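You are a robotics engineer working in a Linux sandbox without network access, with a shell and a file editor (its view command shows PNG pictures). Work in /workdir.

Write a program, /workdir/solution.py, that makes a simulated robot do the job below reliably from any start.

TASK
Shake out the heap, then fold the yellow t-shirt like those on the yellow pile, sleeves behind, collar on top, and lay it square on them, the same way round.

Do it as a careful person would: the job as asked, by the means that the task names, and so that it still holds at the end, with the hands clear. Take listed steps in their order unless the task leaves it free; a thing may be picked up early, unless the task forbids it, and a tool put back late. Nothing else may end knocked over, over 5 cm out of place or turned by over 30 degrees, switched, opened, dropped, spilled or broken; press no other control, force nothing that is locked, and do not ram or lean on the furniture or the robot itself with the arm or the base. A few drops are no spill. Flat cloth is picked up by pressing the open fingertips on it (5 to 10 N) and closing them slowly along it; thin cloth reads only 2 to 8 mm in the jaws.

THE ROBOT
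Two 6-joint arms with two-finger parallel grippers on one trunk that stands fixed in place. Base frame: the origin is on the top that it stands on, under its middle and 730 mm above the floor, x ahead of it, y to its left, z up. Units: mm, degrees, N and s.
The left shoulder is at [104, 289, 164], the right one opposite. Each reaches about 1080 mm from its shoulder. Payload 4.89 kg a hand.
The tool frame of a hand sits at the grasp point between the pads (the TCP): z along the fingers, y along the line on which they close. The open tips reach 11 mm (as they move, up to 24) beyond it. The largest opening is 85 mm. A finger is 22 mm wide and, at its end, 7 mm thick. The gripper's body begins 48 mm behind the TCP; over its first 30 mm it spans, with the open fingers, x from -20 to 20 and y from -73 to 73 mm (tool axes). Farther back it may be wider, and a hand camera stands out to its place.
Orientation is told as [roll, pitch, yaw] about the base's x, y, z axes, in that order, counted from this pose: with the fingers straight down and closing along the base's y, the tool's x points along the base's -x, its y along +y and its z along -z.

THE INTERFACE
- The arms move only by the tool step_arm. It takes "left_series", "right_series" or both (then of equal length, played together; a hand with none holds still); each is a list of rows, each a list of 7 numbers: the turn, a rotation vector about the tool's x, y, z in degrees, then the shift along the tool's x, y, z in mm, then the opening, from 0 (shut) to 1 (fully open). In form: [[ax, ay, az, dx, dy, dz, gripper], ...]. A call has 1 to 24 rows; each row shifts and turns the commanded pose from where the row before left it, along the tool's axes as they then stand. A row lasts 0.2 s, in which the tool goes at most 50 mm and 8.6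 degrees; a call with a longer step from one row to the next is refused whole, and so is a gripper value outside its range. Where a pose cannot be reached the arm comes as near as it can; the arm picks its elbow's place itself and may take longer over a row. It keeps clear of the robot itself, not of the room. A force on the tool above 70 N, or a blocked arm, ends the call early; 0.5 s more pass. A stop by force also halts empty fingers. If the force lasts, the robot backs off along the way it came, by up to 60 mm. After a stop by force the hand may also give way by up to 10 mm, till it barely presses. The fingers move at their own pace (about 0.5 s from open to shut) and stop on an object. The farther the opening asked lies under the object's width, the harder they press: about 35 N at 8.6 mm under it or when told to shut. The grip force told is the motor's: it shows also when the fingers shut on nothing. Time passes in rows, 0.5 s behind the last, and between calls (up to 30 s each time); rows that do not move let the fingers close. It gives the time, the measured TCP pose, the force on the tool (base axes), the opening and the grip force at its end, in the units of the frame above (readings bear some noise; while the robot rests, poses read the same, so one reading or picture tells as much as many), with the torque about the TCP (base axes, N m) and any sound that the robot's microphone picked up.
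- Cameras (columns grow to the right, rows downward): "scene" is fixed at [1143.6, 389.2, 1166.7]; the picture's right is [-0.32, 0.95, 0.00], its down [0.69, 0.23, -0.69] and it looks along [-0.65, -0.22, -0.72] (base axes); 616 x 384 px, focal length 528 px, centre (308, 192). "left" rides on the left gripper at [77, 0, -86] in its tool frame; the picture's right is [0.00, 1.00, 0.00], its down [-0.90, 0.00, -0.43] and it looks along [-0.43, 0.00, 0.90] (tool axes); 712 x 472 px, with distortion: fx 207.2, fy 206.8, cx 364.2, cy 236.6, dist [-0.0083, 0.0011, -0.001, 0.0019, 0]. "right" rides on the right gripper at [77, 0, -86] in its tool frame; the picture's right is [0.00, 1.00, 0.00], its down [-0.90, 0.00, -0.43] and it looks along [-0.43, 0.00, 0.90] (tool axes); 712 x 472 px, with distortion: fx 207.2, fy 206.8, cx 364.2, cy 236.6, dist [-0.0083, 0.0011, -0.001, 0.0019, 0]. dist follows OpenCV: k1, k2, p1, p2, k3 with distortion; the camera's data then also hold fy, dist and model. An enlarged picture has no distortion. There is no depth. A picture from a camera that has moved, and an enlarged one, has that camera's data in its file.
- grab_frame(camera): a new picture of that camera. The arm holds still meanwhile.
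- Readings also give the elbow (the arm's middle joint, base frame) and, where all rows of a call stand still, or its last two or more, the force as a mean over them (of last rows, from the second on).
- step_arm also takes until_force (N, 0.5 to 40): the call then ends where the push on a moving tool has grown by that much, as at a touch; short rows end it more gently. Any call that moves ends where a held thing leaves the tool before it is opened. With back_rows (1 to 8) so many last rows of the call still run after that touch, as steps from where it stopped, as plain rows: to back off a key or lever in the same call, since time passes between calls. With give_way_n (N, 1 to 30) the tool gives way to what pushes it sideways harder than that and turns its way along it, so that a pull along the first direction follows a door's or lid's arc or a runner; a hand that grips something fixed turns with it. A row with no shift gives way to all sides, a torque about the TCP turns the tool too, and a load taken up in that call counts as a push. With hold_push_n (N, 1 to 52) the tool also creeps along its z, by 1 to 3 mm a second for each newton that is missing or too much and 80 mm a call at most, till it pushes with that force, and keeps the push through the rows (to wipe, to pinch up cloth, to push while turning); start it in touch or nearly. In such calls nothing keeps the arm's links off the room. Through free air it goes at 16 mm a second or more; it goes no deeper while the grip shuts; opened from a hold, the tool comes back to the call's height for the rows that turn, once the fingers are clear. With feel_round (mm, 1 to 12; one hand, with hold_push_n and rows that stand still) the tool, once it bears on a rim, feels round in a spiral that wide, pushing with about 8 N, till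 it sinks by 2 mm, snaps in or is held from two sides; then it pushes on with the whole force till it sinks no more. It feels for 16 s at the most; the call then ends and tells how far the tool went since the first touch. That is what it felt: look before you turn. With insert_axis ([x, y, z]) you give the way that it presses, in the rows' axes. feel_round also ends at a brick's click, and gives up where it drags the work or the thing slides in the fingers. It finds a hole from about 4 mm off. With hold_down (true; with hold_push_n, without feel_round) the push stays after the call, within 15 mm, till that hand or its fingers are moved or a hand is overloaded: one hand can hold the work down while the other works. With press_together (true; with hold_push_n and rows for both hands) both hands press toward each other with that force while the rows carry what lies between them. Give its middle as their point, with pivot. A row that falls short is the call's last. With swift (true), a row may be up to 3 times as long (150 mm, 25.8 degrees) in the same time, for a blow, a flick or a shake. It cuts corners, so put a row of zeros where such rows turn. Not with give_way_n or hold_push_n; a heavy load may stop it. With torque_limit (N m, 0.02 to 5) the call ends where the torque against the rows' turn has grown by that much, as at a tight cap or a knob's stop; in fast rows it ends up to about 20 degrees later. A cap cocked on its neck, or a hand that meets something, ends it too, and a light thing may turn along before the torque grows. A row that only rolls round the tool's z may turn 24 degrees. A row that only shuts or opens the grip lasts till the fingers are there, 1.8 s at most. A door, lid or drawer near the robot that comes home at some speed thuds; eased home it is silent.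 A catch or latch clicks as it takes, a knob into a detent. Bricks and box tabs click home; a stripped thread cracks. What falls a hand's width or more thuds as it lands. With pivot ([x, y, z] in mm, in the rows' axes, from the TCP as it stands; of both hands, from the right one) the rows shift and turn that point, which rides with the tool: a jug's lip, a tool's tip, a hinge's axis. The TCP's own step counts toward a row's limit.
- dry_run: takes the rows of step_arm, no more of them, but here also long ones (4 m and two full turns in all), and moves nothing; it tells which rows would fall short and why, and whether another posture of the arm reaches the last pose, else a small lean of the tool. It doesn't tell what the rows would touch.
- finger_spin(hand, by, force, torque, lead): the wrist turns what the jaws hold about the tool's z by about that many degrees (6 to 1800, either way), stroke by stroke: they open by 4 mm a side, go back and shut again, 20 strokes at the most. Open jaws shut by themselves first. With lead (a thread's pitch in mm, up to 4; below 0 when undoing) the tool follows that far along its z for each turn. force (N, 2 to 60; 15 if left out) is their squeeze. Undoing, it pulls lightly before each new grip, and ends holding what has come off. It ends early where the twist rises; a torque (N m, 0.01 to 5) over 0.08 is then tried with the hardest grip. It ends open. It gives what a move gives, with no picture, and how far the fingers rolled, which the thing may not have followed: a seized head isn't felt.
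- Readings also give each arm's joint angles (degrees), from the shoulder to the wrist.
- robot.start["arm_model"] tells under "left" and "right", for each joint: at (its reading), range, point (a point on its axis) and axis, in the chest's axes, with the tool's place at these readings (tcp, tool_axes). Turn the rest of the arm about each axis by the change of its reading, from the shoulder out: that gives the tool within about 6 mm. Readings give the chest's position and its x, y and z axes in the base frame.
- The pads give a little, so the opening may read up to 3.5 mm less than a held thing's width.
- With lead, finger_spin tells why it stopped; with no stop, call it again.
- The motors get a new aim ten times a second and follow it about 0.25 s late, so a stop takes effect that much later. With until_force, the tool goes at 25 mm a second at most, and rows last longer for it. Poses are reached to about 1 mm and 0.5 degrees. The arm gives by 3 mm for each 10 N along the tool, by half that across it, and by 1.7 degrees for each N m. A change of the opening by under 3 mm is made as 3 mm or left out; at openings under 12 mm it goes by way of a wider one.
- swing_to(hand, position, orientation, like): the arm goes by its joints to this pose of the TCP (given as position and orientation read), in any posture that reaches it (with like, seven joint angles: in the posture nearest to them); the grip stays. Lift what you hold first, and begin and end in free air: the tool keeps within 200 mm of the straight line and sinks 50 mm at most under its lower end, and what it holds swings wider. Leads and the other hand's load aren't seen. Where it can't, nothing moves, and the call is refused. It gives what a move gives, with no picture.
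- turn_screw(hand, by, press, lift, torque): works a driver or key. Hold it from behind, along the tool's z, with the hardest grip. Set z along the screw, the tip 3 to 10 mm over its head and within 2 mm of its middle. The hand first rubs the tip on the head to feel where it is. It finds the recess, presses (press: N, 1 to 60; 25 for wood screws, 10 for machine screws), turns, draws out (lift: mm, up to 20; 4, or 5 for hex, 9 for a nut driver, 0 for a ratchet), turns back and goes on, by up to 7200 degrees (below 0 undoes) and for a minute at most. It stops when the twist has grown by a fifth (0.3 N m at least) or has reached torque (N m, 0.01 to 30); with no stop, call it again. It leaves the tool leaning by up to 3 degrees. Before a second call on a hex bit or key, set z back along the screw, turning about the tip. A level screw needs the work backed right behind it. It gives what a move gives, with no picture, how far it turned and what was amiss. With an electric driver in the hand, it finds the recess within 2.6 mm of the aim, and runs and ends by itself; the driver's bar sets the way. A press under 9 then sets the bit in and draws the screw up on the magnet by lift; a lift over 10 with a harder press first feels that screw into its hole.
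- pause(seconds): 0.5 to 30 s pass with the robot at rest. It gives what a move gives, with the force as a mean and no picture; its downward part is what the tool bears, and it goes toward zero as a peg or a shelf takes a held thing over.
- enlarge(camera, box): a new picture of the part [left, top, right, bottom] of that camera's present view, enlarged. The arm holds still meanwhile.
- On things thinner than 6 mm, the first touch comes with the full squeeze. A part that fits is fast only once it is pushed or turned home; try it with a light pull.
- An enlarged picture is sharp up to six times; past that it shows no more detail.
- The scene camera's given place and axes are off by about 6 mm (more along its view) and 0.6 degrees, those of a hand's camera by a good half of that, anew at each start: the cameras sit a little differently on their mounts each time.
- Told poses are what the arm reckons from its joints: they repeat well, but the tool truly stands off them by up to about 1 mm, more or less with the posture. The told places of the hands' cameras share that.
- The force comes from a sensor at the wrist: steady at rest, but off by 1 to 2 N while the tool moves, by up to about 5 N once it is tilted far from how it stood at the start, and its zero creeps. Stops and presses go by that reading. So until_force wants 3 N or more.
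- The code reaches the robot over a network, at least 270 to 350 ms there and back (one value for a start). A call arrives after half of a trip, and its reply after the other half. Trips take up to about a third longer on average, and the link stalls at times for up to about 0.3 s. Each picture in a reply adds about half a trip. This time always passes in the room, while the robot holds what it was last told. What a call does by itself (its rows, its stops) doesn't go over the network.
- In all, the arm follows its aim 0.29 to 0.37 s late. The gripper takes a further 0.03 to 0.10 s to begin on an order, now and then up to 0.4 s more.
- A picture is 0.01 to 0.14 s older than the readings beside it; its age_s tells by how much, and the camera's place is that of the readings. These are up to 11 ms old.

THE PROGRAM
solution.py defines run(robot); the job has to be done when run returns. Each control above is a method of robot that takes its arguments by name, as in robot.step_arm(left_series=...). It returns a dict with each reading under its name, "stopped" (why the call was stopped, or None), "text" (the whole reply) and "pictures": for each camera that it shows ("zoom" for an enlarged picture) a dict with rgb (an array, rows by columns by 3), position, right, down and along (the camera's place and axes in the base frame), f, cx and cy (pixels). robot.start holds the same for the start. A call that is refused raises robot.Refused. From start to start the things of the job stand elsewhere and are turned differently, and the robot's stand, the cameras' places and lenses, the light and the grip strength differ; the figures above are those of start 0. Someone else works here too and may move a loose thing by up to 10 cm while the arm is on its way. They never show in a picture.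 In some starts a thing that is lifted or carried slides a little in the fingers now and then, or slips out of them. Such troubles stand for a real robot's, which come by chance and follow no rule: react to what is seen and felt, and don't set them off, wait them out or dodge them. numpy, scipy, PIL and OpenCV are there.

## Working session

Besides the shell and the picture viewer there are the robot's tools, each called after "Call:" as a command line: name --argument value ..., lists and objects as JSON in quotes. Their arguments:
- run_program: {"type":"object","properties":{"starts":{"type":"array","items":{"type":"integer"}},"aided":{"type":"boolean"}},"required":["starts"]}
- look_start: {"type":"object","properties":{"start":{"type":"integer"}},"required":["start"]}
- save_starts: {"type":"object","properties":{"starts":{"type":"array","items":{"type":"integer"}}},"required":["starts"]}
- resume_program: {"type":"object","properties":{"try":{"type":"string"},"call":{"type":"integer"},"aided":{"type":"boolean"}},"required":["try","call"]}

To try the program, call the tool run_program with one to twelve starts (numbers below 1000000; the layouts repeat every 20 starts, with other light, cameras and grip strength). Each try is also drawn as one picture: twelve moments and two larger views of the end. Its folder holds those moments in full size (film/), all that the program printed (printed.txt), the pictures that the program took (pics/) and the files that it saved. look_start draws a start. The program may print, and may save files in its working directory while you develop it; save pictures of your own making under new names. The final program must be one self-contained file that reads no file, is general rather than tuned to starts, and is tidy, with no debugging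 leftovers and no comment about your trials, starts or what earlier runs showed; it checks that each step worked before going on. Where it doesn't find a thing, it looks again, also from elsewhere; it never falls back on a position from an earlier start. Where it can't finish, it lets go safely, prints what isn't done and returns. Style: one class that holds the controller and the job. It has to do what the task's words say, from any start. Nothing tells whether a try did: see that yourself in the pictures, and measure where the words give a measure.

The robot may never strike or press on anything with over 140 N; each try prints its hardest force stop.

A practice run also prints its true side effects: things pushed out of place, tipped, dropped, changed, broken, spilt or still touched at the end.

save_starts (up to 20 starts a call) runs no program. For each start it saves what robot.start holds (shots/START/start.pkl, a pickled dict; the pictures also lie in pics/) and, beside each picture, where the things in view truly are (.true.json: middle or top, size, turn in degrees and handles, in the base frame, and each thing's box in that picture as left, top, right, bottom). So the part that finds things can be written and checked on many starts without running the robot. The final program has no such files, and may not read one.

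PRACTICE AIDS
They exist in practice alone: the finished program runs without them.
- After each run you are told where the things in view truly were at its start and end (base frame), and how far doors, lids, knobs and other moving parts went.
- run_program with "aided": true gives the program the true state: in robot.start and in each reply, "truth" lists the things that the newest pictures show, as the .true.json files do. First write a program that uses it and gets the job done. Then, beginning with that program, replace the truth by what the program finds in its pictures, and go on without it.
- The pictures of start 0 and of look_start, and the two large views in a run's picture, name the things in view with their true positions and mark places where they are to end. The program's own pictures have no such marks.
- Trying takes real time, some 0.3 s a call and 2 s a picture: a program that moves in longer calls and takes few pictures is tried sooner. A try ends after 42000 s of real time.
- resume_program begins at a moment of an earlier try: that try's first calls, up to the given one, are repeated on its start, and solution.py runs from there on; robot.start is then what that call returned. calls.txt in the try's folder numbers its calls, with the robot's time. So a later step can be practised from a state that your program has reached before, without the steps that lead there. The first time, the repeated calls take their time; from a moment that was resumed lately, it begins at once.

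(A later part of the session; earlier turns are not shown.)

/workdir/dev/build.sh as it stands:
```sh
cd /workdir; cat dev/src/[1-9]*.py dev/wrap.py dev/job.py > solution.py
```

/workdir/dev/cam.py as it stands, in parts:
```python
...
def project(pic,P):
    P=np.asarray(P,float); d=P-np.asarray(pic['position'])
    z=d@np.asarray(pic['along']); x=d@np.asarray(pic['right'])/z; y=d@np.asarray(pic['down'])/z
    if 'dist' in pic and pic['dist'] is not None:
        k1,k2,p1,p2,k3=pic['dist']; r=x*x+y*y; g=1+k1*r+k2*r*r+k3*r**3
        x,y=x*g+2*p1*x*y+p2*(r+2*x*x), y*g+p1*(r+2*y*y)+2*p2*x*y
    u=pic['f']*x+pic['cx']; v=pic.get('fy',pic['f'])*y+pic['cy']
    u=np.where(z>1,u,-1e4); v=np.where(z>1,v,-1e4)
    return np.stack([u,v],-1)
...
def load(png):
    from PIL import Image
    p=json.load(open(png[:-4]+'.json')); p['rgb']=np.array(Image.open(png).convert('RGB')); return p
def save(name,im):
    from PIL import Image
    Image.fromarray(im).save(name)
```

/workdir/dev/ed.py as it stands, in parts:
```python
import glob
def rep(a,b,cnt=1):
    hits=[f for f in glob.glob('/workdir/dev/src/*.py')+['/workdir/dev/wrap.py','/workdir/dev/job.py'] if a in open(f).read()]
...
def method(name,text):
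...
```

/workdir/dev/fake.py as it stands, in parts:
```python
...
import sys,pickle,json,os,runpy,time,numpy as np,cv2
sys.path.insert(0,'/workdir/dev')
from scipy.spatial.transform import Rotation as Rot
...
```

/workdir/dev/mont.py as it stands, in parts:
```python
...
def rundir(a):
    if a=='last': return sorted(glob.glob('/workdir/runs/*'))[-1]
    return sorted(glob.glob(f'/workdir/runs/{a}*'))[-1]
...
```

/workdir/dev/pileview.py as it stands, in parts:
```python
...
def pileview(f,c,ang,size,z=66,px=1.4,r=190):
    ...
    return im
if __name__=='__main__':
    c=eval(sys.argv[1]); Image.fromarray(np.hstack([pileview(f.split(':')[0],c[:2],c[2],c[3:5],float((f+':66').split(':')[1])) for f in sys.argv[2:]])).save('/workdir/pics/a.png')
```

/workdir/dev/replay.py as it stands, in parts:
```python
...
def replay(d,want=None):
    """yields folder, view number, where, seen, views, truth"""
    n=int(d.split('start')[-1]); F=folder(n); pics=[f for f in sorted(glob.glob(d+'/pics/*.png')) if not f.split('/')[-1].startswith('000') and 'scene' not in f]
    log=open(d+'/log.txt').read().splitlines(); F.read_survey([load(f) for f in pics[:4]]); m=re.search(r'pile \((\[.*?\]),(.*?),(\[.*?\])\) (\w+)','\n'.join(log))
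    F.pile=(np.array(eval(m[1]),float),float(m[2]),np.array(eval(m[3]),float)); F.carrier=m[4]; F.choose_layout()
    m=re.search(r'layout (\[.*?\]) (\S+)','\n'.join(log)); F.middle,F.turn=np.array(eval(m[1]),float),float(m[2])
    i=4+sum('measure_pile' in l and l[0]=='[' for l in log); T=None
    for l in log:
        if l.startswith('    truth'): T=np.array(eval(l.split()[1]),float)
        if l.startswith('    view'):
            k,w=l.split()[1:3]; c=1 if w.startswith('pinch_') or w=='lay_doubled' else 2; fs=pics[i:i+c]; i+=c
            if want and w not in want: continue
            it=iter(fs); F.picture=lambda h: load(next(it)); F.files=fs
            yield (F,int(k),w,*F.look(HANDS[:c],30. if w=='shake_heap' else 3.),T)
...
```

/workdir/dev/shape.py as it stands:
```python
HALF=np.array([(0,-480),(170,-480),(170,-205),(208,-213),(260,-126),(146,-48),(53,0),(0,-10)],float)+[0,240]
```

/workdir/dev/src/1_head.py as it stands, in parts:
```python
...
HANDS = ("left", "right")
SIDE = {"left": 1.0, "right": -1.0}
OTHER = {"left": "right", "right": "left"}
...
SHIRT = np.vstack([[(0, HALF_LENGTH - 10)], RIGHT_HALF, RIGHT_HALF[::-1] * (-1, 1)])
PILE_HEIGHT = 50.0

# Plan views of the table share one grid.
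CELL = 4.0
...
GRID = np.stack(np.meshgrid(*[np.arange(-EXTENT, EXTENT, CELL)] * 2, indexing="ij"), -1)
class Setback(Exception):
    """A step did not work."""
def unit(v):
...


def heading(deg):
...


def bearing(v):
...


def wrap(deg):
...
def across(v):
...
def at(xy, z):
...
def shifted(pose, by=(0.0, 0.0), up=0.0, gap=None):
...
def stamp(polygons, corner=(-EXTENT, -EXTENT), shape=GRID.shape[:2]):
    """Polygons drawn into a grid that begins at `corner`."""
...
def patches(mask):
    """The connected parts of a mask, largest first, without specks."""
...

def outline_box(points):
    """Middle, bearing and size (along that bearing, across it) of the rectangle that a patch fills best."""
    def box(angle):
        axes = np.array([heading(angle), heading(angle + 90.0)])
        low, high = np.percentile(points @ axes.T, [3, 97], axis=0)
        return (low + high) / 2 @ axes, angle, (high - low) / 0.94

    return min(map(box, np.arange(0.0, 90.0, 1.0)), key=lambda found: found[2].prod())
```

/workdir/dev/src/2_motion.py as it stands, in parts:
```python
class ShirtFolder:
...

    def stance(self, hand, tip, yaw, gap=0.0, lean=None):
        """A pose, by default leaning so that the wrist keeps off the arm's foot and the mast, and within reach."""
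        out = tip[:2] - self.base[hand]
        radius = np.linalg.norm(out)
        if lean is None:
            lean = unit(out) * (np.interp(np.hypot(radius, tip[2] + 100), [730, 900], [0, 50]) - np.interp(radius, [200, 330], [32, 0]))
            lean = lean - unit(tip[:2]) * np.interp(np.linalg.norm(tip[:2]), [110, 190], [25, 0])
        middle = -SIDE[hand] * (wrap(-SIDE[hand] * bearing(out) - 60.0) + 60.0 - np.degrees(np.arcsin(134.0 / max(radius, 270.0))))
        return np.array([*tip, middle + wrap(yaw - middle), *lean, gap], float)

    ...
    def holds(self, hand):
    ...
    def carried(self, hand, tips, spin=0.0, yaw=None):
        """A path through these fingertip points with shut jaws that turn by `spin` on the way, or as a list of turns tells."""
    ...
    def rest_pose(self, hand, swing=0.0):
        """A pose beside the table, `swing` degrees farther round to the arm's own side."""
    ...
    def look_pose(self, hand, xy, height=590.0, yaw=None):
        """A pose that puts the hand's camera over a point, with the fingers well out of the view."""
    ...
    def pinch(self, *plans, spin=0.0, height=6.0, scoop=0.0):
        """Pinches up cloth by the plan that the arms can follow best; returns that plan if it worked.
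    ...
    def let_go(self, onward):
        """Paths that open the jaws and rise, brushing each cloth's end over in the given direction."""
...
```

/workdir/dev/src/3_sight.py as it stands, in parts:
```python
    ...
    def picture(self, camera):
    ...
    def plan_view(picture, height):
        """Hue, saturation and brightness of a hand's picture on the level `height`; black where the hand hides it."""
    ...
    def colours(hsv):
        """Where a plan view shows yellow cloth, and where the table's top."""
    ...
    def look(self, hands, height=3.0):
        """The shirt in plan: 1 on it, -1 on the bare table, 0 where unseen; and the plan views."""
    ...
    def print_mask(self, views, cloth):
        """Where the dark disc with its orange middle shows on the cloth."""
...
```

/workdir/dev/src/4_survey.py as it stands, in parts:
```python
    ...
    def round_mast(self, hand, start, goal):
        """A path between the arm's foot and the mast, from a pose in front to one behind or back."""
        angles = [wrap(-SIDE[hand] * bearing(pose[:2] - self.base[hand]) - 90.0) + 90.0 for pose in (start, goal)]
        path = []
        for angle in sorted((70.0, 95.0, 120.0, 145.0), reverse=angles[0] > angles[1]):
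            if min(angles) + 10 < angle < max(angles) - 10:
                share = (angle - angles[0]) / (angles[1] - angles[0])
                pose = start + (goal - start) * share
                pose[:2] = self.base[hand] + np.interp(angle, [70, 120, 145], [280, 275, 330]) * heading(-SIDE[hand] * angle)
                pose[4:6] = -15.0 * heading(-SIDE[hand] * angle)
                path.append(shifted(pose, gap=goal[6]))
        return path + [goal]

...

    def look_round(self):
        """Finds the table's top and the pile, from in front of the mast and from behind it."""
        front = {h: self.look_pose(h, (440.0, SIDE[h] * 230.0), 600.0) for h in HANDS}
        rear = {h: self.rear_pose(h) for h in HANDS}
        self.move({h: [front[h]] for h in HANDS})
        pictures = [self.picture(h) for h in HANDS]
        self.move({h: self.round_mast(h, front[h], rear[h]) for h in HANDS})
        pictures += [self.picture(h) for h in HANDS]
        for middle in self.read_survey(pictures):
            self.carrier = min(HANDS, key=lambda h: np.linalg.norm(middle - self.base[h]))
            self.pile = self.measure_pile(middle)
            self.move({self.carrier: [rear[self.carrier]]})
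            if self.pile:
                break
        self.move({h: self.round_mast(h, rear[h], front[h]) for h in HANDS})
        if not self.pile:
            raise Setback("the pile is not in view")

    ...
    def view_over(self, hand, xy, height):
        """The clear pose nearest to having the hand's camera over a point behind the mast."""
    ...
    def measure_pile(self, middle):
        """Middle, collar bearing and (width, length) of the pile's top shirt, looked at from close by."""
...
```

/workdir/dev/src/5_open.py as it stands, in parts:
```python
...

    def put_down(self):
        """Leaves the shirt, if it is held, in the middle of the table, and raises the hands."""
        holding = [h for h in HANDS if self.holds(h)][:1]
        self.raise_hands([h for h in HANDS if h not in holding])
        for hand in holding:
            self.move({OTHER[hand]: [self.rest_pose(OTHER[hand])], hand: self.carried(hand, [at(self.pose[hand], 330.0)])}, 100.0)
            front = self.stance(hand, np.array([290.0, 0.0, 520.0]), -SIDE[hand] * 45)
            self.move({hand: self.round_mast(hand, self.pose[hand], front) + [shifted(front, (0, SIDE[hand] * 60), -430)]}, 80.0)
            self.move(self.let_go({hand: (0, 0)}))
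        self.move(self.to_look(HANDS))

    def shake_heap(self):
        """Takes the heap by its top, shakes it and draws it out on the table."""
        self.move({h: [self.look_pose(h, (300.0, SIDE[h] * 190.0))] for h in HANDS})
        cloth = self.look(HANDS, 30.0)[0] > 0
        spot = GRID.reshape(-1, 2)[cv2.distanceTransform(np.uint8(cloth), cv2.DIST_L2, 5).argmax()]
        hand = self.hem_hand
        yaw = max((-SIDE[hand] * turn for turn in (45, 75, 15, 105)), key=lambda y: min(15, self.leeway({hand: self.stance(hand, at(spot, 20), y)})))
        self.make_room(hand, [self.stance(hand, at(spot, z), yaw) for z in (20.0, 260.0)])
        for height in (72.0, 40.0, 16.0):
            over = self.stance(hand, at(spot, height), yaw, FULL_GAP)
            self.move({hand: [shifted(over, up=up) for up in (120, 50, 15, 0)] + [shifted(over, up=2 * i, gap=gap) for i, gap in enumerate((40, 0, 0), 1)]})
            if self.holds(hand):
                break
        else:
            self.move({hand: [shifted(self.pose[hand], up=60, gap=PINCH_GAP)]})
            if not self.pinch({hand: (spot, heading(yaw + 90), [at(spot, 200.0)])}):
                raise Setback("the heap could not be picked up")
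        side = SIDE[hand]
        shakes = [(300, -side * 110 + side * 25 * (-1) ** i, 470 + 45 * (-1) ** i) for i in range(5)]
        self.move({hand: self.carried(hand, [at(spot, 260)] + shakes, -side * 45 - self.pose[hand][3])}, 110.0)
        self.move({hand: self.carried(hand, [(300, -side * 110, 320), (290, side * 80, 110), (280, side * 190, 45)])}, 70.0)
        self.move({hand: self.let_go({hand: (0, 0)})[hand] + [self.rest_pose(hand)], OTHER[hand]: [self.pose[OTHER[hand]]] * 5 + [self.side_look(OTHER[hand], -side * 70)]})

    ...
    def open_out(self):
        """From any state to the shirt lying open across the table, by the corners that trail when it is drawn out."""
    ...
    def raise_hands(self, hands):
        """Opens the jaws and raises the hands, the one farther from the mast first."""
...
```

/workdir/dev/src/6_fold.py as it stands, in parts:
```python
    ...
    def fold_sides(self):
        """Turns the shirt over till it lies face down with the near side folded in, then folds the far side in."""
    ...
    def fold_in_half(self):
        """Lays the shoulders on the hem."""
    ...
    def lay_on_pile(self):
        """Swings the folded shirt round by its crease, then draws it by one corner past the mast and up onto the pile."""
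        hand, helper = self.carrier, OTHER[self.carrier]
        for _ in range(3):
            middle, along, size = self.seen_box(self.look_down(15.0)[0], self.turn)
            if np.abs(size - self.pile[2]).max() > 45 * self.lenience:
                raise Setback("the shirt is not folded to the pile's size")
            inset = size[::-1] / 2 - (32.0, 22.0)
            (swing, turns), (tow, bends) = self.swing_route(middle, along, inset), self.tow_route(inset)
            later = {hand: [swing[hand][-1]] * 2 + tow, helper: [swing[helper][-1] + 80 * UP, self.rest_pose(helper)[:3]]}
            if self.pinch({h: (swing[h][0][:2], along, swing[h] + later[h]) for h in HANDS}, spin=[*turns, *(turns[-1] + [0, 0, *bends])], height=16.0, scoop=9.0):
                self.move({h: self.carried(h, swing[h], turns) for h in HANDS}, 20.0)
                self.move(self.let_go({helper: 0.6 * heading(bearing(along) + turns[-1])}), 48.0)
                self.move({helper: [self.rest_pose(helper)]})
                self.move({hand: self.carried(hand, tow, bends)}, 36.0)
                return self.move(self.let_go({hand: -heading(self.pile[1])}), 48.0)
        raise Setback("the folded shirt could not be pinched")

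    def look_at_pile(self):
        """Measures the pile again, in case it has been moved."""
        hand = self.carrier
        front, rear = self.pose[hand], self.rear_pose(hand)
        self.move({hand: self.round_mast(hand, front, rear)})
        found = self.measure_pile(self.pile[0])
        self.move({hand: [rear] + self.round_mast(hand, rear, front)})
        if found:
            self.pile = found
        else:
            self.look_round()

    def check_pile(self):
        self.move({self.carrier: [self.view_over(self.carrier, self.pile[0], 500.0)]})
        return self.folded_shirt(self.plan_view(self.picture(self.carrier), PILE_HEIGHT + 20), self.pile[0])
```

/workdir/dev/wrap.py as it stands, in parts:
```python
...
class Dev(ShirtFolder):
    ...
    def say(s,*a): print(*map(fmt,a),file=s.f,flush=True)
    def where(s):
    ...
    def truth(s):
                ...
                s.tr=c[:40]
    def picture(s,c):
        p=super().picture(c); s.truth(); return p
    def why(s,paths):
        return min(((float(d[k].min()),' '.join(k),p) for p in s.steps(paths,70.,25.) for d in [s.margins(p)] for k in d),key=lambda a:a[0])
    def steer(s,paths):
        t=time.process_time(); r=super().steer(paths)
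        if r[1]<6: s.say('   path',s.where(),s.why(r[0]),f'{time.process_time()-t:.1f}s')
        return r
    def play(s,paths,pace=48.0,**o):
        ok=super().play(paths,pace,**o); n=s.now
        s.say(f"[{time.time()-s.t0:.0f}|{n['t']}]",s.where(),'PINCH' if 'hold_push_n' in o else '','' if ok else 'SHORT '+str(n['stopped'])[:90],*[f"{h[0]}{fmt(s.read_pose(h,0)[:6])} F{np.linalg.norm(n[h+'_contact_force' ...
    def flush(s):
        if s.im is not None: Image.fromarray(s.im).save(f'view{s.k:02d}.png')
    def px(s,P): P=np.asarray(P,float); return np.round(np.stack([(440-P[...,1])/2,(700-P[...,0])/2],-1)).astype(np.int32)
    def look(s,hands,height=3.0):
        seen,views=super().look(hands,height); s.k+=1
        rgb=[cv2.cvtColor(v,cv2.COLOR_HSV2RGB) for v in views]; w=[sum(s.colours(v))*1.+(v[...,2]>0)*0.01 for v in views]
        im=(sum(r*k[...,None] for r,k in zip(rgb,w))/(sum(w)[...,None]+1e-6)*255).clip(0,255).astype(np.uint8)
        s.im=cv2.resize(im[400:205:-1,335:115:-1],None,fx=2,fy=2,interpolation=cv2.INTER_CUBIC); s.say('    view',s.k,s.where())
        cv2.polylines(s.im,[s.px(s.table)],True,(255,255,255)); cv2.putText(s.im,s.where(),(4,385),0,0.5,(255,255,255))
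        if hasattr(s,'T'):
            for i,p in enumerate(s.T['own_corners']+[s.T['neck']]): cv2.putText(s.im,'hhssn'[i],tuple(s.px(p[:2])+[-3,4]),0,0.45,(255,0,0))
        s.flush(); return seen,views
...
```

```bash
cd /workdir/dev; cat > /tmp/e.py <<'E'
import sys; sys.path.insert(0,'/workdir/dev')
from ed import *
rep("{helper: 0.6 * heading(bearing(along) + turns[-1])}","{helper: 0.3 * heading(bearing(along) + turns[-1])}")
rep('''    def stance(self, hand, tip, yaw, gap=0.0, lean=None):''','''    def inward(self, hand, xy):
        """How far an arm has to turn from straight ahead, by way of the mast, to face a point."""
        return wrap(-SIDE[hand] * bearing(xy[:2] - self.base[hand]) - 60.0) + 60.0

    def stance(self, hand, tip, yaw, gap=0.0, lean=None):''')
rep("(wrap(-SIDE[hand] * bearing(out) - 60.0) + 60.0 - np.degrees(","(self.inward(hand, tip) - np.degrees(")
rep("angles = [wrap(-SIDE[hand] * bearing(pose[:2] - self.base[hand]) - 90.0) + 90.0 for pose in (start, goal)]","angles = [self.inward(hand, pose) for pose in (start, goal)]")
method('to_look','''
    def to_look(self, hands):
        """Paths that bring the hands' cameras over the front of the table."""
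        paths = {}
        for h in hands:
            angle, goal = self.inward(h, self.pose[h]), self.look_pose(h, (290.0, SIDE[h] * 190.0))
            paths[h] = self.round_mast(h, self.pose[h], goal) if angle > 105 else [self.rest_pose(h, swing) for swing in (75.0, 30.0) if -angle > swing + 20] + [goal]
        return paths
''')
rep("self.move({h: [self.look_pose(h, (300.0, SIDE[h] * 190.0))] for h in HANDS})\n        cloth = self.look(HANDS, 30.0)[0] > 0\n        spot = GRID.reshape(-1, 2)[cv2.distanceTransform(np.uint8(cloth), cv2.DIST_L2, 5).argmax()]\n",
    "self.move(self.to_look(HANDS))\n        spot = innermost(self.look(HANDS, 30.0)[0] > 0)\n")
rep('''def outline_box(points):''','''def innermost(mask):
    return GRID.reshape(-1, 2)[cv2.distanceTransform(np.uint8(mask), cv2.DIST_L2, 5).argmax()]


def outline_box(points):''')
method('put_down','')
method('folded_shirt','''
    def top_shirt(self, hsv, near):
        """The yellow patch that a plan view shows near a point and the middle of the disc on it, or None."""
        yellow = self.colours(hsv)[0] & (np.linalg.norm(GRID - near, axis=-1) < 270)
        if yellow.sum() * CELL ** 2 < 12000:
            return None
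        hue, saturation = np.median(hsv[yellow], axis=0)[:2]
        for part in patches(yellow & (hsv[..., 0] > hue - 5) & (hsv[..., 1] > 0.84 * saturation))[:1]:
            whole = stamp([cv2.convexHull(GRID[part].astype(np.float32))[:, 0]])
            for disc in patches(self.print_mask([hsv], cv2.erode(whole, np.ones((5, 5), np.uint8)) > 0))[:1]:
                return whole > 0, GRID[disc].mean(0)
        return None

    def folded_shirt(self, hsv, near):
        """Middle, collar bearing and (width, length) of a folded shirt that a plan view shows near a point, or None."""
        found = self.top_shirt(hsv, near)
        if not found:
            return None
        patch, disc = found
        middle, angle, size = outline_box(GRID[patch])
        if patch.sum() * CELL ** 2 < 0.85 * size.prod() or size.min() < 160 or size.max() > 330:
            return None
        k = max(range(4), key=lambda quarter: heading(angle + 90 * quarter) @ (middle - disc))
        return middle, wrap(angle + 90 * k), size if k % 2 else size[::-1]
''')
rep('''    def look_round(self):
        """Finds the table's top and the pile, from in front of the mast and from behind it."""
        front = {h: self.look_pose(h, (440.0, SIDE[h] * 230.0), 600.0) for h in HANDS}
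        rear = {h: self.rear_pose(h) for h in HANDS}
''','''    def look_round(self, farther=0.0):
        """Finds the table's top and the pile, from in front of the mast and from behind it."""
        front = {h: self.look_pose(h, (440.0 - farther, SIDE[h] * 230.0), 600.0) for h in HANDS}
        rear = {h: self.rear_pose(h, farther) for h in HANDS}
''')
method('rear_pose','''
    def rear_pose(self, hand, farther=0.0):
        return self.look_pose(hand, (-150.0 - farther, SIDE[hand] * 280.0), 600.0, -SIDE[hand] * 85.0)
''')
method('look_at_pile','''
    def look_at_pile(self):
        """Measures the pile again, in case it has been moved."""
        hand, rear = self.carrier, self.rear_pose(self.carrier)
        self.move({hand: self.round_mast(hand, self.pose[hand], rear)})
        self.pile = self.measure_pile(self.pile[0])
        self.move({hand: [rear]})
        self.move(self.to_look([hand]))
        if not self.pile:
            self.look_round(60.0)
''')
method('check_pile','''
    def misfit(self):
        """How far the shirt on the pile stands out over the pile's edges, and how far its print lies off its place."""
        centre, collar, size = self.pile
        self.move({self.carrier: [self.view_over(self.carrier, centre, 450.0)]})
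        found = self.top_shirt(self.plan_view(self.picture(self.carrier), PILE_HEIGHT + 14), centre)
        if not found:
            raise Setback("the shirt does not show its front on the pile")
        axes = np.array([across(heading(collar)), heading(collar)]).T
        overhang = (np.abs((GRID[found[0]] - centre) @ axes) - size / 2).max()
        return overhang, np.abs((found[1] - centre) @ axes + (0.0, DISC_BELOW)).max()

    # ---- the job

    def fetch(self):
        """Takes hold of the shirt where it lies behind the mast or on the pile."""
        hand, centre = self.carrier, self.pile[0]
        self.move({OTHER[hand]: [self.rest_pose(OTHER[hand])], hand: self.round_mast(hand, self.pose[hand], self.rear_pose(hand))})
        self.move({hand: [self.view_over(hand, (self.gate + centre) / 2, 560.0)]})
        yellow = self.colours(self.plan_view(self.picture(hand), 30.0))[0] & (stamp([self.table]) > 0)
        beside = patches(yellow & (np.linalg.norm(GRID - centre, axis=-1) > 185))
        spot, height = (innermost(beside[0]), 16.0) if beside else (centre + 20.0 * unit(centre - self.base[hand]), PILE_HEIGHT + 22)
        if not self.pinch(*({hand: (spot, heading(angle), [at(spot, 250.0)])} for angle in (0.0, 90.0)), height=height):
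            raise Setback("the shirt could not be taken up again")

    def start_over(self):
        """From any state to the shirt lying on the front of the table, with both hands above it."""
        holding = [h for h in HANDS if self.holds(h)][:1]
        self.raise_hands([h for h in HANDS if h not in holding])
        if not holding:
            self.move(self.to_look(HANDS))
            if not self.pile:
                return
            try:
                if GRID[self.look(HANDS, 20.0)[0] > 0].mean(0)[0] > 110:
                    return
            except Setback:
                pass
            self.fetch()
        hand = (holding + [self.carrier])[0]
        self.move({OTHER[hand]: [self.rest_pose(OTHER[hand])], hand: self.carried(hand, [at(self.pose[hand], max(self.pose[hand][2], 400.0))])}, 80.0)
        front = self.stance(hand, np.array([290.0, 0.0, 520.0]), -SIDE[hand] * 45)
        self.move({hand: self.round_mast(hand, self.pose[hand], front) + [shifted(front, (0, SIDE[hand] * 60), -430)]}, 80.0)
        self.move(self.let_go({hand: (0, 0)}))
        self.move(self.to_look(HANDS))

    def attempt(self, number):
        """One go at the whole job."""
        if number:
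            self.start_over()
        if not self.pile:
            self.look_round(50.0 * (number % 3))
        self.choose_layout()
        self.open_out()
        self.fold_sides()
        self.fold_in_half()
        self.look_at_pile()
        self.lay_on_pile()
        overhang, offset = self.misfit()
        if max(overhang, offset) > 24 * self.lenience:
            raise Setback(f"the shirt lies up to {max(overhang, offset):.0f} mm off square on the pile")
''')
rep("PILE_HEIGHT = 50.0\n","PILE_HEIGHT = 50.0\nDISC_BELOW = 41.0\n")
rep('''    def picture(s,c):
        p=super().picture(c); s.truth(); return p''','''    def picture(s,c):
        p=super().picture(c); s.truth(); s.n=getattr(s,'n',0)+1; return p
    def choose_layout(s):
        super().choose_layout(); s.say('pile',s.pile,s.carrier,'edges',s.table.sum(1).max(),(s.table[:,0]-s.table[:,1]).max()); s.say('layout',s.middle,s.turn)
    def look_at_pile(s):
        super().look_at_pile(); s.say('pile',s.pile,s.carrier)
    def misfit(s):
        s.arrived=True
        try: r=super().misfit(); s.say('result',r); return r
        finally: s.say('    pic misfit',f'#{s.n}'); s.move({s.carrier:[s.view_over(s.carrier,s.pile[0],330.)]}); s.picture(s.carrier); s.say('    pic close',f'#{s.n}')
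    def move(s,paths,*a,**k):
        h=next(iter(paths),None)
        if s.where()=='lay_on_pile' and list(paths)==[OTHER[s.carrier]] and paths[h][-1][2]==330 and s.holds(s.carrier):
            super().move({h:[s.look_pose(h,(290.,SIDE[s.carrier]*60),480.)]}); s.picture(h); s.say('    pic swung',f'#{s.n}')
        return super().move(paths,*a,**k)''')
rep("s.say('    view',s.k,s.where())","s.say('    view',s.k,s.where(),*[f'#{s.n-i}' for i in range(len(hands))][::-1])")
E
python3 /tmp/e.py; cat > job.py <<'E'
def job(s):
    import os
    s.lenience=float(os.environ.get('LEN',1))
    if os.environ.get('FLAT'): s.open_out=lambda: s.move(s.to_look(HANDS))
    for number in range(4):
        try: s.attempt(number); s.say('DONE'); return
        except Setback as e:
            s.say('SETBACK',e)
            if os.environ.get('REDO'):
                if number: return
            elif s.now["t"]>190 or hasattr(s,'arrived') or os.environ.get('FLAT'): return
E
sh build.sh;  for n in 0 7 10 9; do (REDO=1 LEN=1.2 FLAT=up python3 fake.py $n 2>&1 | cut -c1-100 > /tmp/f$n.txt) & done; wait; for n in 0 7 10 9; do cat /tmp/f$n.txt; sed -n '/result\|SETBACK/,$p' /tmp/fake/$n/log.txt | cut -c1-170 | grep -v truth | head -24; done
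```

```text
0 sim 57s real 17s box [150. 426.] [561. 862.] []
SETBACK the shirt does not lie open
[13|50.9] raise_hands   l[359,190,483,0,-4,0] F0 g50.0/0
[13|52.6] raise_hands   r[359,-190,483,0,-4,0] F0 g50.0/0
[13|53.7] start_over   l[359,190,475,0,-4,0] F0 g85.0/0 r[359,-190,475,0,-4,0] F0 g85.0/0
    view 4 start_over #12 #13
pile ([-459,-297],-45,[205,226]) right edges 552 664
layout [205,-25] 90
[14|55.7] <lambda>   l[359,190,475,0,-4,0] F0 g85.0/0 r[359,-190,475,0,-4,0] F0 g85.0/0
    view 5 fold_sides #14 #15
    match (0,[187,-19],99,0.65)
SETBACK the shirt does not lie open
7 sim 139s real 32s box [-103.  570.] [ 41. 775.] ['path fold_in_half (-17,both arms,{l:[240,236,56,
SETBACK the shirt does not show its front on the pile
[27|108.5] raise_hands   r[430,-420,338,10,0,0] F0 g50.0/0
[28|110.4] raise_hands   l[-262,453,308,-120,2,3] F0 g50.0/0
[28|114.3] start_over   l[359,190,475,0,-4,0] F0 g85.0/0 r[359,-190,475,0,-4,0] F0 g85.0/0
[29|118.3] fetch   r[430,-420,330,10,0,0] F0 g85.0/0 l[-144,211,485,-85,0,4] F0 g85.0/0
[29|119.6] fetch   l[-134,294,445,-120,2,3] F0 g85.0/0
[30|123.0] fetch   l[-222,519,72,-90,0,12] F0 g50.0/0
[30|125.7] fetch PINCH  l[-247,524,52,-90,0,12] F0 g4.0/0
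[30|127.8] start_over   r[430,-420,330,10,0,0] F0 g85.0/0 l[-247,524,400,-90,1,15] F0 g4.0/0
[31|133.1] start_over   l[290,60,90,-45,8,-14] F0 g4.0/0
[31|135.2] start_over   l[290,60,167,-45,8,-14] F0 g50.0/0
[31|136.7] start_over   l[359,190,475,0,-4,0] F0 g85.0/0 r[359,-190,475,0,-4,0] F0 g85.0/0
pile ([-228,513],-137,[203,227]) left edges 588 568
layout [180,-5] 90
[31|137.8] <lambda>   l[359,190,475,0,-4,0] F0 g85.0/0 r[359,-190,475,0,-4,0] F0 g85.0/0
    view 5 fold_sides #22 #23
    match (0,[532,316],110,1.00)
SETBACK the shirt does not lie open
10 sim 133s real 27s box [393. 555.] [552. 718.] ['path fold_in_half (-19,both arms,{l:[245,233,24,-
SETBACK the shirt does not show its front on the pile
[23|103.9] raise_hands   l[430,420,338,-10,0,0] F0 g50.0/0
[23|105.8] raise_hands   r[-534,-182,308,120,2,-3] F0 g50.0/0
[23|109.9] start_over   l[359,190,475,0,-4,0] F0 g85.0/0 r[359,-190,475,0,-4,0] F0 g85.0/0
[24|113.9] fetch   l[430,420,330,-10,0,0] F0 g85.0/0 r[-144,-211,485,85,0,-4] F0 g85.0/0
[24|115.2] fetch   r[-270,-159,445,120,2,-3] F0 g85.0/0
[24|118.0] fetch   r[-494,-236,72,90,0,0] F0 g50.0/0
[24|120.7] fetch PINCH  r[-518,-236,52,90,0,0] F0 g4.0/0
[24|122.6] start_over   l[430,420,330,-10,0,0] F0 g85.0/0 r[-518,-236,400,90,-16,5] F0 g4.0/0
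[25|127.9] start_over   r[290,-60,90,45,8,14] F0 g4.0/0
[26|130.0] start_over   r[290,-60,167,45,8,14] F0 g50.0/0
[26|131.5] start_over   l[359,190,475,0,-4,0] F0 g85.0/0 r[359,-190,475,0,-4,0] F0 g85.0/0
pile ([-499,-242],-36,[203,227]) right edges 568 568
layout [180,-5] 90
[26|132.6] <lambda>   l[359,190,475,0,-4,0] F0 g85.0/0 r[359,-190,475,0,-4,0] F0 g85.0/0
    view 5 fold_sides #21 #22
    match (0,[506,-314],92,1.13)
SETBACK the shirt does not lie open
9 sim 133s real 31s box [-58. 524.] [ 92. 709.] []
SETBACK the shirt does not show its front on the pile
[26|103.5] raise_hands   r[430,-420,338,10,0,0] F0 g50.0/0
[26|105.4] raise_hands   l[-202,413,308,-120,2,3] F0 g50.0/0
[27|109.3] start_over   l[359,190,475,0,-4,0] F0 g85.0/0 r[359,-190,475,0,-4,0] F0 g85.0/0
[28|113.3] fetch   r[430,-420,330,10,0,0] F0 g85.0/0 l[-144,211,485,-85,0,4] F0 g85.0/0
[28|114.6] fetch   l[-104,274,445,-120,2,3] F0 g85.0/0
    dry True
[28|117.7] fetch   l[-162,478,72,-90,0,0] F0 g50.0/0
[29|120.4] fetch PINCH  l[-186,478,52,-90,0,0] F0 g4.0/0
[29|122.3] start_over   r[430,-420,330,10,0,0] F0 g85.0/0 l[-187,478,400,-90,18,-4] F0 g4.0/0
[29|127.4] start_over   l[290,60,90,-45,8,-14] F0 g4.0/0
[30|129.5] start_over   l[290,60,167,-45,8,-14] F0 g50.0/0
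[30|131.0] start_over   l[359,190,475,0,-4,0] F0 g85.0/0 r[359,-190,475,0,-4,0] F0 g85.0/0
pile ([-167,473],-135,[205,226]) left edges 608 668
layout [225,-10] 90
[30|132.1] <lambda>   l[359,190,475,0,-4,0] F0 g85.0/0 r[359,-190,475,0,-4,0] F0 g85.0/0
    view 5 fold_sides #21 #22
    match (0,[540,312],110,1.00)
SETBACK the shirt does not lie open
```

Call:
run_program --starts '[6,7,12,13,14,15]' --aided true

```text
start 6: the program ran to its end; ended at 222 s after 100 calls; force stops 0; side effects: none; picture: runs/019_start6/film.png
truly, at the start (base frame, mm): yellow band t-shirt middle [298.0, 10.0, 35.0], its own corners (two of the hem, then the upper outer ends) [[224.0, -24.0, 2.0], [283.0, 28.0, 1.0], [358.0, -70.0, 1.0], [211.0, 46.0, 3.0]], the middle of its top edge [404.0, 6.0, 2.0], 17% lying open
truly, at the end (base frame, mm): yellow band t-shirt middle [-443.0, -271.0, 63.0], its own corners (two of the hem, then the upper outer ends) [[-330.0, -310.0, 61.0], [-374.0, -380.0, 58.0], [-390.0, -254.0, 71.0], [-451.0, -191.0, 60.0]], the middle of its top edge [-338.0, -334.0, 64.0], 27% lying open; folded yellow band t-shirt middle [-444.0, -283.0, 40.0], turned -122.0 degrees; folded yellow band t-shirt middle [-452.0, -285.0, 19.0], turned -125.0 degrees; shirt board middle [-448.0, -288.0, 5.0], turned -124.0 degrees

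start 7: the program ran to its end; ended at 293 s after 129 calls; force stops 0; side effects: none; picture: runs/019_start7/film.png
truly, at the start (base frame, mm): yellow band t-shirt middle [180.0, -155.0, 35.0], its own corners (two of the hem, then the upper outer ends) [[110.0, -115.0, 2.0], [186.0, -133.0, 1.0], [150.0, -251.0, 1.0], [159.0, -63.0, 3.0]], the middle of its top edge [239.0, -244.0, 2.0], 17% lying open
truly, at the end (base frame, mm): yellow band t-shirt middle [269.0, -10.0, 6.0], its own corners (two of the hem, then the upper outer ends) [[447.0, -131.0, -46.0], [439.0, 169.0, -5.0], [189.0, 235.0, 13.0], [212.0, -278.0, 6.0]], the middle of its top edge [274.0, -12.0, 7.0], 66% lying open

start 12: the program ran to its end; ended at 316 s after 138 calls; force stops 0; side effects: none; picture: runs/019_start12/film.png
truly, at the start (base frame, mm): yellow band t-shirt middle [337.0, 233.0, 35.0], its own corners (two of the hem, then the upper outer ends) [[293.0, 165.0, 2.0], [315.0, 240.0, 1.0], [431.0, 198.0, 1.0], [244.0, 216.0, 3.0]], the middle of its top edge [428.0, 287.0, 2.0], 17% lying open
truly, at the end (base frame, mm): yellow band t-shirt middle [-364.0, -133.0, 64.0], its own corners (two of the hem, then the upper outer ends) [[-243.0, -208.0, 52.0], [-337.0, -267.0, 56.0], [-297.0, -107.0, 69.0], [-413.0, -120.0, 63.0]], the middle of its top edge [-294.0, -213.0, 60.0], 26% lying open; folded yellow band t-shirt middle [-368.0, -139.0, 40.0], turned -143.0 degrees; folded yellow band t-shirt middle [-376.0, -138.0, 19.0], turned -146.0 degrees; shirt board middle [-373.0, -142.0, 5.0], turned -144.0 degrees

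start 13: the program ran to its end; ended at 254 s after 120 calls; force stops 0; side effects: none; picture: runs/019_start13/film.png
truly, at the start (base frame, mm): yellow band t-shirt middle [269.0, 9.0, 35.0], its own corners (two of the hem, then the upper outer ends) [[201.0, -35.0, 2.0], [252.0, 24.0, 1.0], [340.0, -62.0, 1.0], [177.0, 32.0, 3.0]], the middle of its top edge [375.0, 20.0, 2.0], 17% lying open
truly, at the end (base frame, mm): yellow band t-shirt middle [-431.0, -270.0, 61.0], its own corners (two of the hem, then the upper outer ends) [[-249.0, -256.0, 2.0], [-359.0, -379.0, 55.0], [-401.0, -237.0, 64.0], [-493.0, -259.0, 60.0]], the middle of its top edge [-330.0, -330.0, 59.0], 29% lying open; folded yellow band t-shirt middle [-440.0, -276.0, 40.0], turned -133.0 degrees; folded yellow band t-shirt middle [-448.0, -277.0, 19.0], turned -135.0 degrees; shirt board middle [-445.0, -281.0, 5.0], turned -134.0 degrees

start 14: the program ran to its end; ended at 231 s after 109 calls; force stops 0; side effects: none; picture: runs/019_start14/film.png
truly, at the start (base frame, mm): yellow band t-shirt middle [219.0, 64.0, 35.0], its own corners (two of the hem, then the upper outer ends) [[176.0, -5.0, 2.0], [197.0, 71.0, 1.0], [313.0, 30.0, 1.0], [126.0, 46.0, 3.0]], the middle of its top edge [309.0, 119.0, 2.0], 17% lying open
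truly, at the end (base frame, mm): yellow band t-shirt middle [194.0, -12.0, 8.0], its own corners (two of the hem, then the upper outer ends) [[234.0, -253.0, 11.0], [126.0, -252.0, 8.0], [255.0, 109.0, 8.0], [131.0, 86.0, 24.0]], the middle of its top edge [209.0, 192.0, 2.0], 49% lying open

start 15: the program ran to its end; ended at 320 s after 136 calls; force stops 0; side effects: wj tee is still touched; picture: runs/019_start15/film.png
truly, at the start (base frame, mm): yellow band t-shirt middle [342.0, 48.0, 35.0], its own corners (two of the hem, then the upper outer ends) [[293.0, -16.0, 2.0], [320.0, 57.0, 1.0], [433.0, 7.0, 1.0], [247.0, 39.0, 3.0]], the middle of its top edge [437.0, 96.0, 2.0], 17% lying open
truly, at the end (base frame, mm): yellow band t-shirt middle [210.0, -147.0, 14.0], its own corners (two of the hem, then the upper outer ends) [[239.0, -266.0, 10.0], [176.0, -269.0, 18.0], [263.0, -156.0, 16.0], [173.0, -104.0, 10.0]], the middle of its top edge [224.0, -254.0, 24.0], 25% lying open
```

```bash
cd /workdir; for s in 6 7 12 13 14 15; do echo == $s; grep -E 'view|match|width|SETBACK|result|box|crease|print|CRASH|SHORT|DONE|^pile|layout' runs/019_start$s/log.txt | sed 's/fits.*//; s/#[0-9]*//g' | tr -s ' ' | tr '\n' '|' | cut -c1-2200; echo; done
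```

```text
== 6
pile ([-441,-291],-33,[207,232]) right edges 584 692|layout [220,-30] 90| view 1 shake_heap | view 2 pinch_end | view 3 pinch_end | view 4 pinch_end |[1305|77.5] spread SHORT stopped in row 2 (left hand): the force on the tool changed by as much as was asked; the c l[440,265,397,26,0,0] F2 g4.4/28 r[440,-261,399,50,0,0] F3 g3.2/25| width 506| view 5 lay_doubled | match (6,[194,-267],99,0.05)|[1632|96.0] spread SHORT stopped in row 2 (left hand): the force on the tool changed by as much as was asked; the c l[440,213,447,90,0,0] F2 g4.0/11 r[440,-213,450,50,0,0] F2 g2.9/24| width 406| view 6 fold_sides | match (8,[221,0],92,0.02)| crease {l:36 r:32} 10 | print False 0| view 7 fold_sides | match (7,[248,-32],90,0.03)| crease {l:24 r:28} 4 | view 8 fold_sides | match (5,[232,-16],90,0.03)| crease {l:16 r:12} 4 | print False 0| crease {l:16 r:12} 4 | view 9 fold_in_half | box [217,-25] 91 [190,478]|pile ([-441,-290],-33,[206,232]) right| view 10 lay_on_pile | box [229,-173] 88 [203,237]|result (27,3)|SETBACK the shirt lies up to 27 mm off square on the pile|

== 7
pile ([-202,514],-135,[199,229]) left edges 612 576|layout [185,-5] 75| view 1 shake_heap | view 2 pinch_end | view 3 pinch_end | view 4 pinch_end |[1197|75.2] spread SHORT stopped in row 2 (left hand): the force on the tool changed by as much as was asked; the c l[440,238,396,-21,0,0] F2 g3.2/29 r[439,-238,398,50,0,0] F2 g4.0/29| width 456| view 5 lay_doubled | match (5,[149,-291],76,0.06)|[1551|91.5] spread SHORT stopped in row 1 (left hand): the force on the tool changed by as much as was asked; the c l[441,188,446,90,0,0] F2 g5.6/22 r[439,-188,451,50,0,0] F2 g4.0/29| width 356| view 6 pinch_end |[1981|114.2] spread SHORT stopped in row 2 (left hand): the force on the tool changed by as much as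 was asked; the c l[438,217,400,-50,0,0] F2 g5.6/21 r[440,-215,397,19,0,0] F2 g4.0/19| width 412| view 7 lay_doubled | match (6,[178,-219],99,0.10)| view 8 pinch_end |[2547|145.8] spread SHORT stopped in row 2 (left hand): the force on the tool changed by as much as was asked; the c l[441,254,397,-50,0,0] F3 g3.2/13 r[440,-254,398,-10,0,0] F2 g3.6/29| width 488| view 9 lay_doubled | match (3,[172,-287],76,0.11)| view 10 pinch_end |[3061|181.4] spread SHORT stopped in row 2 (right hand): the force on the tool changed by as much as was asked; the l[440,262,396,-41,0,0] F2 g3.6/9 r[441,-262,399,50,-1,0] F2 g4.8/7| width 504| view 11 lay_doubled | match (6,[121,-323],88,0.05)|[3309|197.7] spread SHORT stopped in row 1 (left hand): the force on the tool changed by as much as was asked; the c l[441,175,445,90,0,0] F4 g4.0/29 r[440,-176,450,50,0,0] F4 g4.0/29| width 331| view 12 pinch_end |[3568|218.0] spread SHORT stopped in row 2 (left hand): the force on the tool changed by as much as was asked; the c l[439,241,402,-50,0,0] F3 g3.6/29 r[438,-238,398,18,0,0] F2 g2.8/29| width 459| view 13 lay_doubled | match (4,[149,-240],100,0.09)|[3795|236.1] spread SHORT stopped in row 2 (left hand): the force on the tool changed by as much as was asked; the c l[440,219,446,90,0,0] F3 g4.0/29 r[440,-221,450,18,0,0] F3 g2.8/29| width 420| view 14 pinch_end |[4046|255.5] spread SHORT stopped in row 1 (left hand): the force on the tool changed by as much as was asked; the c l[440,212,401,-50

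== 12
pile ([-372,-138],-54,[201,226]) right edges 776 604|layout [185,-15] 90| view 1 shake_heap | view 2 pinch_end | view 3 pinch_end | view 4 pinch_end |[1331|79.4] spread SHORT stopped in row 2 (left hand): the force on the tool changed by as much as was asked; the c l[441,271,397,20,0,0] F2 g3.6/8 r[438,-270,399,50,0,0] F2 g3.6/37| width 521| view 5 lay_doubled | match (7,[156,-299],90,0.03)|[1671|96.4] spread SHORT stopped in row 1 (left hand): the force on the tool changed by as much as was asked; the c l[439,192,447,90,0,0] F2 g3.6/14 r[439,-194,450,50,0,0] F2 g3.6/37| width 366| view 6 pinch_end |[2103|118.6] spread SHORT stopped in row 2 (left hand): the force on the tool changed by as much as was asked; the c l[440,246,401,-50,0,0] F3 g4.1/15 r[441,-245,396,-6,0,0] F2 g3.2/17| width 471| view 7 lay_doubled | match (3,[147,-258],104,0.08)| view 8 pinch_end |[2613|153.3] spread SHORT stopped in row 2 (left hand): the force on the tool changed by as much as was asked; the c l[442,258,396,28,0,0] F3 g4.1/37 r[439,-258,397,50,0,0] F3 g3.2/31| width 496| view 9 lay_doubled | match (3,[121,-268],92,0.11)| view 10 pinch_end |[3121|188.3] spread SHORT stopped in row 2 (left hand): the force on the tool changed by as much as was asked; the c l[441,276,396,34,0,0] F3 g3.2/26 r[442,-277,397,50,0,0] F3 g3.2/13| width 533| view 11 lay_doubled | match (6,[169,-283],87,0.03)|[3378|205.8] spread SHORT stopped in row 2 (right hand): the force on the tool changed by as much as was asked; the l[439,211,448,90,0,0] F3 g4.1/10 r[439,-212,450,50,0,0] F2 g3.2/13| width 403| view 12 fold_sides | match (8,[218,63],93,0.04)| crease {l:30 r:52} 6 | print True 5440| view 13 fold_sides | match (4,[192,-24],90,0.03)| crease {l:2.00 r:18} 2.00 | print False 0| crease {l:2.00 r:18} 2.00 | view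 14 fold_in_half | box [184,-30] 91 [194,473]|pile ([-371,-138],-54,[201,226]) right| view 15 lay_on_pile | box [187,-156] 91 [203,231]|result (14,18)|DONE|

== 13
pile ([-439,-279],-45,[202,223]) right edges 568 672|layout [210,-25] 90| view 1 shake_heap | view 2 pinch_end | view 3 pinch_end | view 4 pinch_end |[1219|73.6] spread SHORT stopped in row 2 (right hand): the force on the tool changed by as much as was asked; the l[439,271,397,29,0,0] F2 g3.0/36 r[440,-270,399,50,0,0] F2 g3.7/26| width 521| view 5 lay_doubled | match (7,[164,-287],90,0.04)|[1526|91.7] spread SHORT stopped in row 1 (right hand): the force on the tool changed by as much as was asked; the l[442,202,446,90,-1,0] F1 g4.1/10 r[440,-203,450,50,0,0] F2 g3.7/26| width 385| view 6 fold_sides | match (7,[205,-13],92,0.03)| crease {l:36 r:54} 20 | print False 0| view 7 fold_sides | match (6,[228,-24],90,0.02)| crease {l:22 r:18} 4 | view 8 fold_sides | match (4,[208,-16],90,0.03)| crease {l:6 r:-26} 14 | print False 0| view 9 fold_sides | match (5,[220,-20],90,0.02)| crease {l:14 r:-6} 10 | view 10 fold_sides | match (4,[204,-16],90,0.02)| crease {l:-2.00 r:-26} 22 | print False 0| crease {l:-2.00 r:-26} 22 | view 11 fold_in_half | box [194,-26] 96 [200,475]|pile ([-438,-278],-44,[203,226]) right| view 12 lay_on_pile | box [203,-162] 100 [213,233]|result (41,10)|SETBACK the shirt lies up to 41 mm off square on the pile|

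== 14
pile ([-488,-257],-42,[201,226]) right edges 568 612|layout [190,-15] 90| view 1 shake_heap | view 2 pinch_end | view 3 pinch_end | view 4 pinch_end |[1214|75.8] spread SHORT stopped in row 2 (right hand): the force on the tool changed by as much as was asked; the l[440,278,396,44,0,0] F3 g3.2/16 r[440,-276,397,50,0,0] F2 g4.0/13| width 534| view 5 lay_doubled | match (7,[172,-283],90,0.04)|[1565|94.6] spread SHORT stopped in row 2 (right hand): the force on the tool changed by as much as was asked; the l[441,210,446,90,-1,0] F3 g4.3/14 r[439,-208,451,50,0,0] F3 g4.0/13| width 397| view 6 fold_sides | match (8,[228,24],90,0.02)| crease {l:46 r:62} 20 | print False 0| view 7 fold_sides | match (7,[225,-13],92,0.02)| crease {l:38 r:36} 2.00 | view 8 fold_sides | match (6,[216,8],90,0.02)| crease {l:22 r:26} 4 | print False 0| view 9 fold_sides | match (7,[224,-16],90,0.02)| crease {l:34 r:30} 6 | view 10 fold_sides | match (5,[204,4],90,0.02)| crease {l:14 r:18} 4 | print False 0| crease {l:14 r:18} 4 | view 11 fold_in_half | box [192,-6] 90 [196,464]| view 12 fold_in_half | box [191,-9] 89 [200,447]| view 13 fold_in_half | box [190,-22] 90 [200,447]|SETBACK the shoulders could not be pinched|

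== 15
pile ([-457,-295],-45,[199,226]) right edges 560 672|layout [210,-25] 90| view 1 shake_heap | view 2 pinch_end | view 3 pinch_end | view 4 pinch_end |[1332|82.6] spread SHORT stopped in row 2 (left hand): the force on the tool changed by as much as was asked; the c l[439,276,397,-44,0,0] F2 g2.8/26 r[438,-277,398,50,0,0] F2 g3.1/42| width 533| view 5 lay_doubled | match (6,[140,-307],90,0.03)|[1706|100.7] spread SHORT stopped in row 1 (left hand): the force on the tool changed by as much as was asked; the c l[438,194,448,90,0,0] F2 g3.8/9 r[441,-195,450,50,0,0] F2 g3.1/41| width 369| view 6 pinch_end |[2124|122.6] spread SHORT stopped in row 2 (left hand): the force on the tool changed by as much as was asked; the c l[440,247,401,-50,0,0] F2 g4.5/10 r[439,-246,397,22,0,0] F3 g2.8/26| width 472| view 7 lay_doubled | match (4,[145,-244],100,0.11)| view 8 pinch_end |[2643|156.2] spread SHORT stopped in row 1 (right hand): the force on the tool changed by as much as was asked; the l[441,187,398,-11,0,0] F3 g4.5/27 r[440,-189,398,50,0,0] F3 g2.8/42| width 356| view 9 lay_doubled | match (2,[147,-295],104,0.37)| view 10 pinch_end |[3163|189.4] spread SHORT stopped in row 2 (right hand): the force on the tool changed by as much as was asked; the l[441,275,397,-50,0,0] F2 g3.5/33 r[441,-272,397,43,0,0] F3 g3.1/42| width 526| view 11 lay_doubled | match (5,[224,-292],104,0.26)| view 12 pinch_end |[3634|222.2] spread SHORT stopped in row 2 (left hand): the force on the tool changed by as much as was asked; the c l[441,256,396,-50,0,0] F2 g3.5/42 r[441,-254,396,9,0,0] F3 g3.5/42| width 490| view 13 lay_doubled | match (7,[142,-287],92,0.04)|[3877|240.9] spread SHORT stopped in row 1 (right hand): the force on the tool changed by as much as was asked; the l[438,205,447,90,0,0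] F3 g3.1/41 r[440,-204,451,9,0,0] F2 g3.5/42| width 389| view 14 fold_sides | match (9,[162,-55],86,0.07)| crease {l:0.00 r:52} 22 | print False 0| view 15 fold_sides | match (4,[220,-12],94,0.05)| crease {l:-4 r:26} 12 | view 16 fold_sides | match (3,[212,-16],90,0.04)| crease {l:12 r:8} 8 | print False 0| crease {l:12 r:8} 8 | view 17 fold_in_half | box [208,-24] 90 [187,477]|SETBACK the cloth slippe
```

```bash
cd /workdir/dev; cat > close.py <<'E'
# close.py run start... : sharp plan views of the last folding steps, collar up
import sys,glob,re,numpy as np,cv2
sys.path.insert(0,'/workdir/dev')
from PIL import Image
from pileview import pileview
from cam import load
def items(d):
    log=open(d+'/log.txt').read().splitlines(); pics=[f for f in sorted(glob.glob(d+'/pics/*.png')) if not f.split('/')[-1].startswith('000') and 'scene' not in f and 'zoom' not in f]
    out=[]; T=None
    for i,l in enumerate(log):
        if l.startswith('    truth'): T=np.array(eval(l.split()[1]),float)
        if l.startswith('    view') or l.startswith('    pic'):
            w=l.split()[2 if 'view' in l[:9] else 1]; fs=[pics[int(k)-1] for k in re.findall(r'#(\d+)',l)]
            nxt=next((x for x in log[i+1:i+3] if x.startswith('    box') or x.startswith('    match')),None)
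            out.append([w,fs,nxt,T])
    return out,log,pics
def tile(fs,c,ang,z,T,size,W,label):
    f=min(fs,key=lambda f:np.linalg.norm(np.array(load(f)['position'][:2])-c)); im=pileview(f,c,ang,size,z,W/360,180).copy()
    a=np.radians(ang); up=np.array([np.cos(a),np.sin(a)]); rt=np.array([up[1],-up[0]])
    if T is not None:
        for i,p in enumerate(T): cv2.putText(im,'hhssn'[i],(int(W/2+(p[:2]-c)@rt*W/360)-4,int(W/2-(p[:2]-c)@up*W/360)+4),0,0.5,(255,0,0))
    cv2.putText(im,label,(3,12),0,0.45,(255,255,255)); return cv2.resize(im,(W,W))
if __name__=='__main__':
    rows=[]; W=312
    for n in sys.argv[2:]:
        d=glob.glob(f'/workdir/runs/{sys.argv[1]}_start{n}')[0] if '_' not in n else '/workdir/runs/'+n; it,log,pics=items(d); row=[]
        m=[re.search(r'pile \((\[.*?\]),(.*?),(\[.*?\])\) (\w+)',l) for l in log if l.startswith('pile')][-1]; pc,pa,ps=np.array(eval(m[1]),float),float(m[2]),np.array(eval(m[3]),float)
        last={o[0]:o for o in it}; sg=1 if m[4]=='left' else -1
        for w in('fold_sides','fold_in_half','lay_on_pile'):
            if w not in last or not last[w][2]: continue
            _,fs,l,T=last[w]
            if w=='fold_sides': m=re.search(r'\(\d+,(\[.*?\]),(.*?),',l)
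            else: m=re.search(r'box (\[.*?\]) (\S+)',l)
            c,a=np.array(eval(m[1]),float),float(m[2]); u=np.array([np.cos(np.radians(a)),np.sin(np.radians(a))])
            if w=='fold_sides': row.append(tile(fs,c+120*u+70*np.array([u[1],-u[0]]),a,3,T,(0,0),W,f'{n} {w}'))
            elif w=='fold_in_half': row.append(tile(fs,c+120*u,a,6,T,(200,240),W,w))
            else: row.append(tile(fs,c,a+180,15,T,ps,W,w))
        if 'swung' in last: row.append(tile(last['swung'][1],np.array([171.,sg*175]),-32 if sg<0 else -48,15,last['swung'][3],ps,W,'swung'))
        if 'misfit' in last: row.append(tile(last.get('close',last['misfit'])[1],pc,pa,64,None,ps,W,'pile'))
        rows.append(np.hstack(row+[np.zeros((W,W,3),np.uint8)]*(5-len(row))))
    Image.fromarray(np.vstack(rows)).save('/workdir/pics/a.png')
E
python3 close.py 019 6 12 13 14 15
```

```text
(no output)
```

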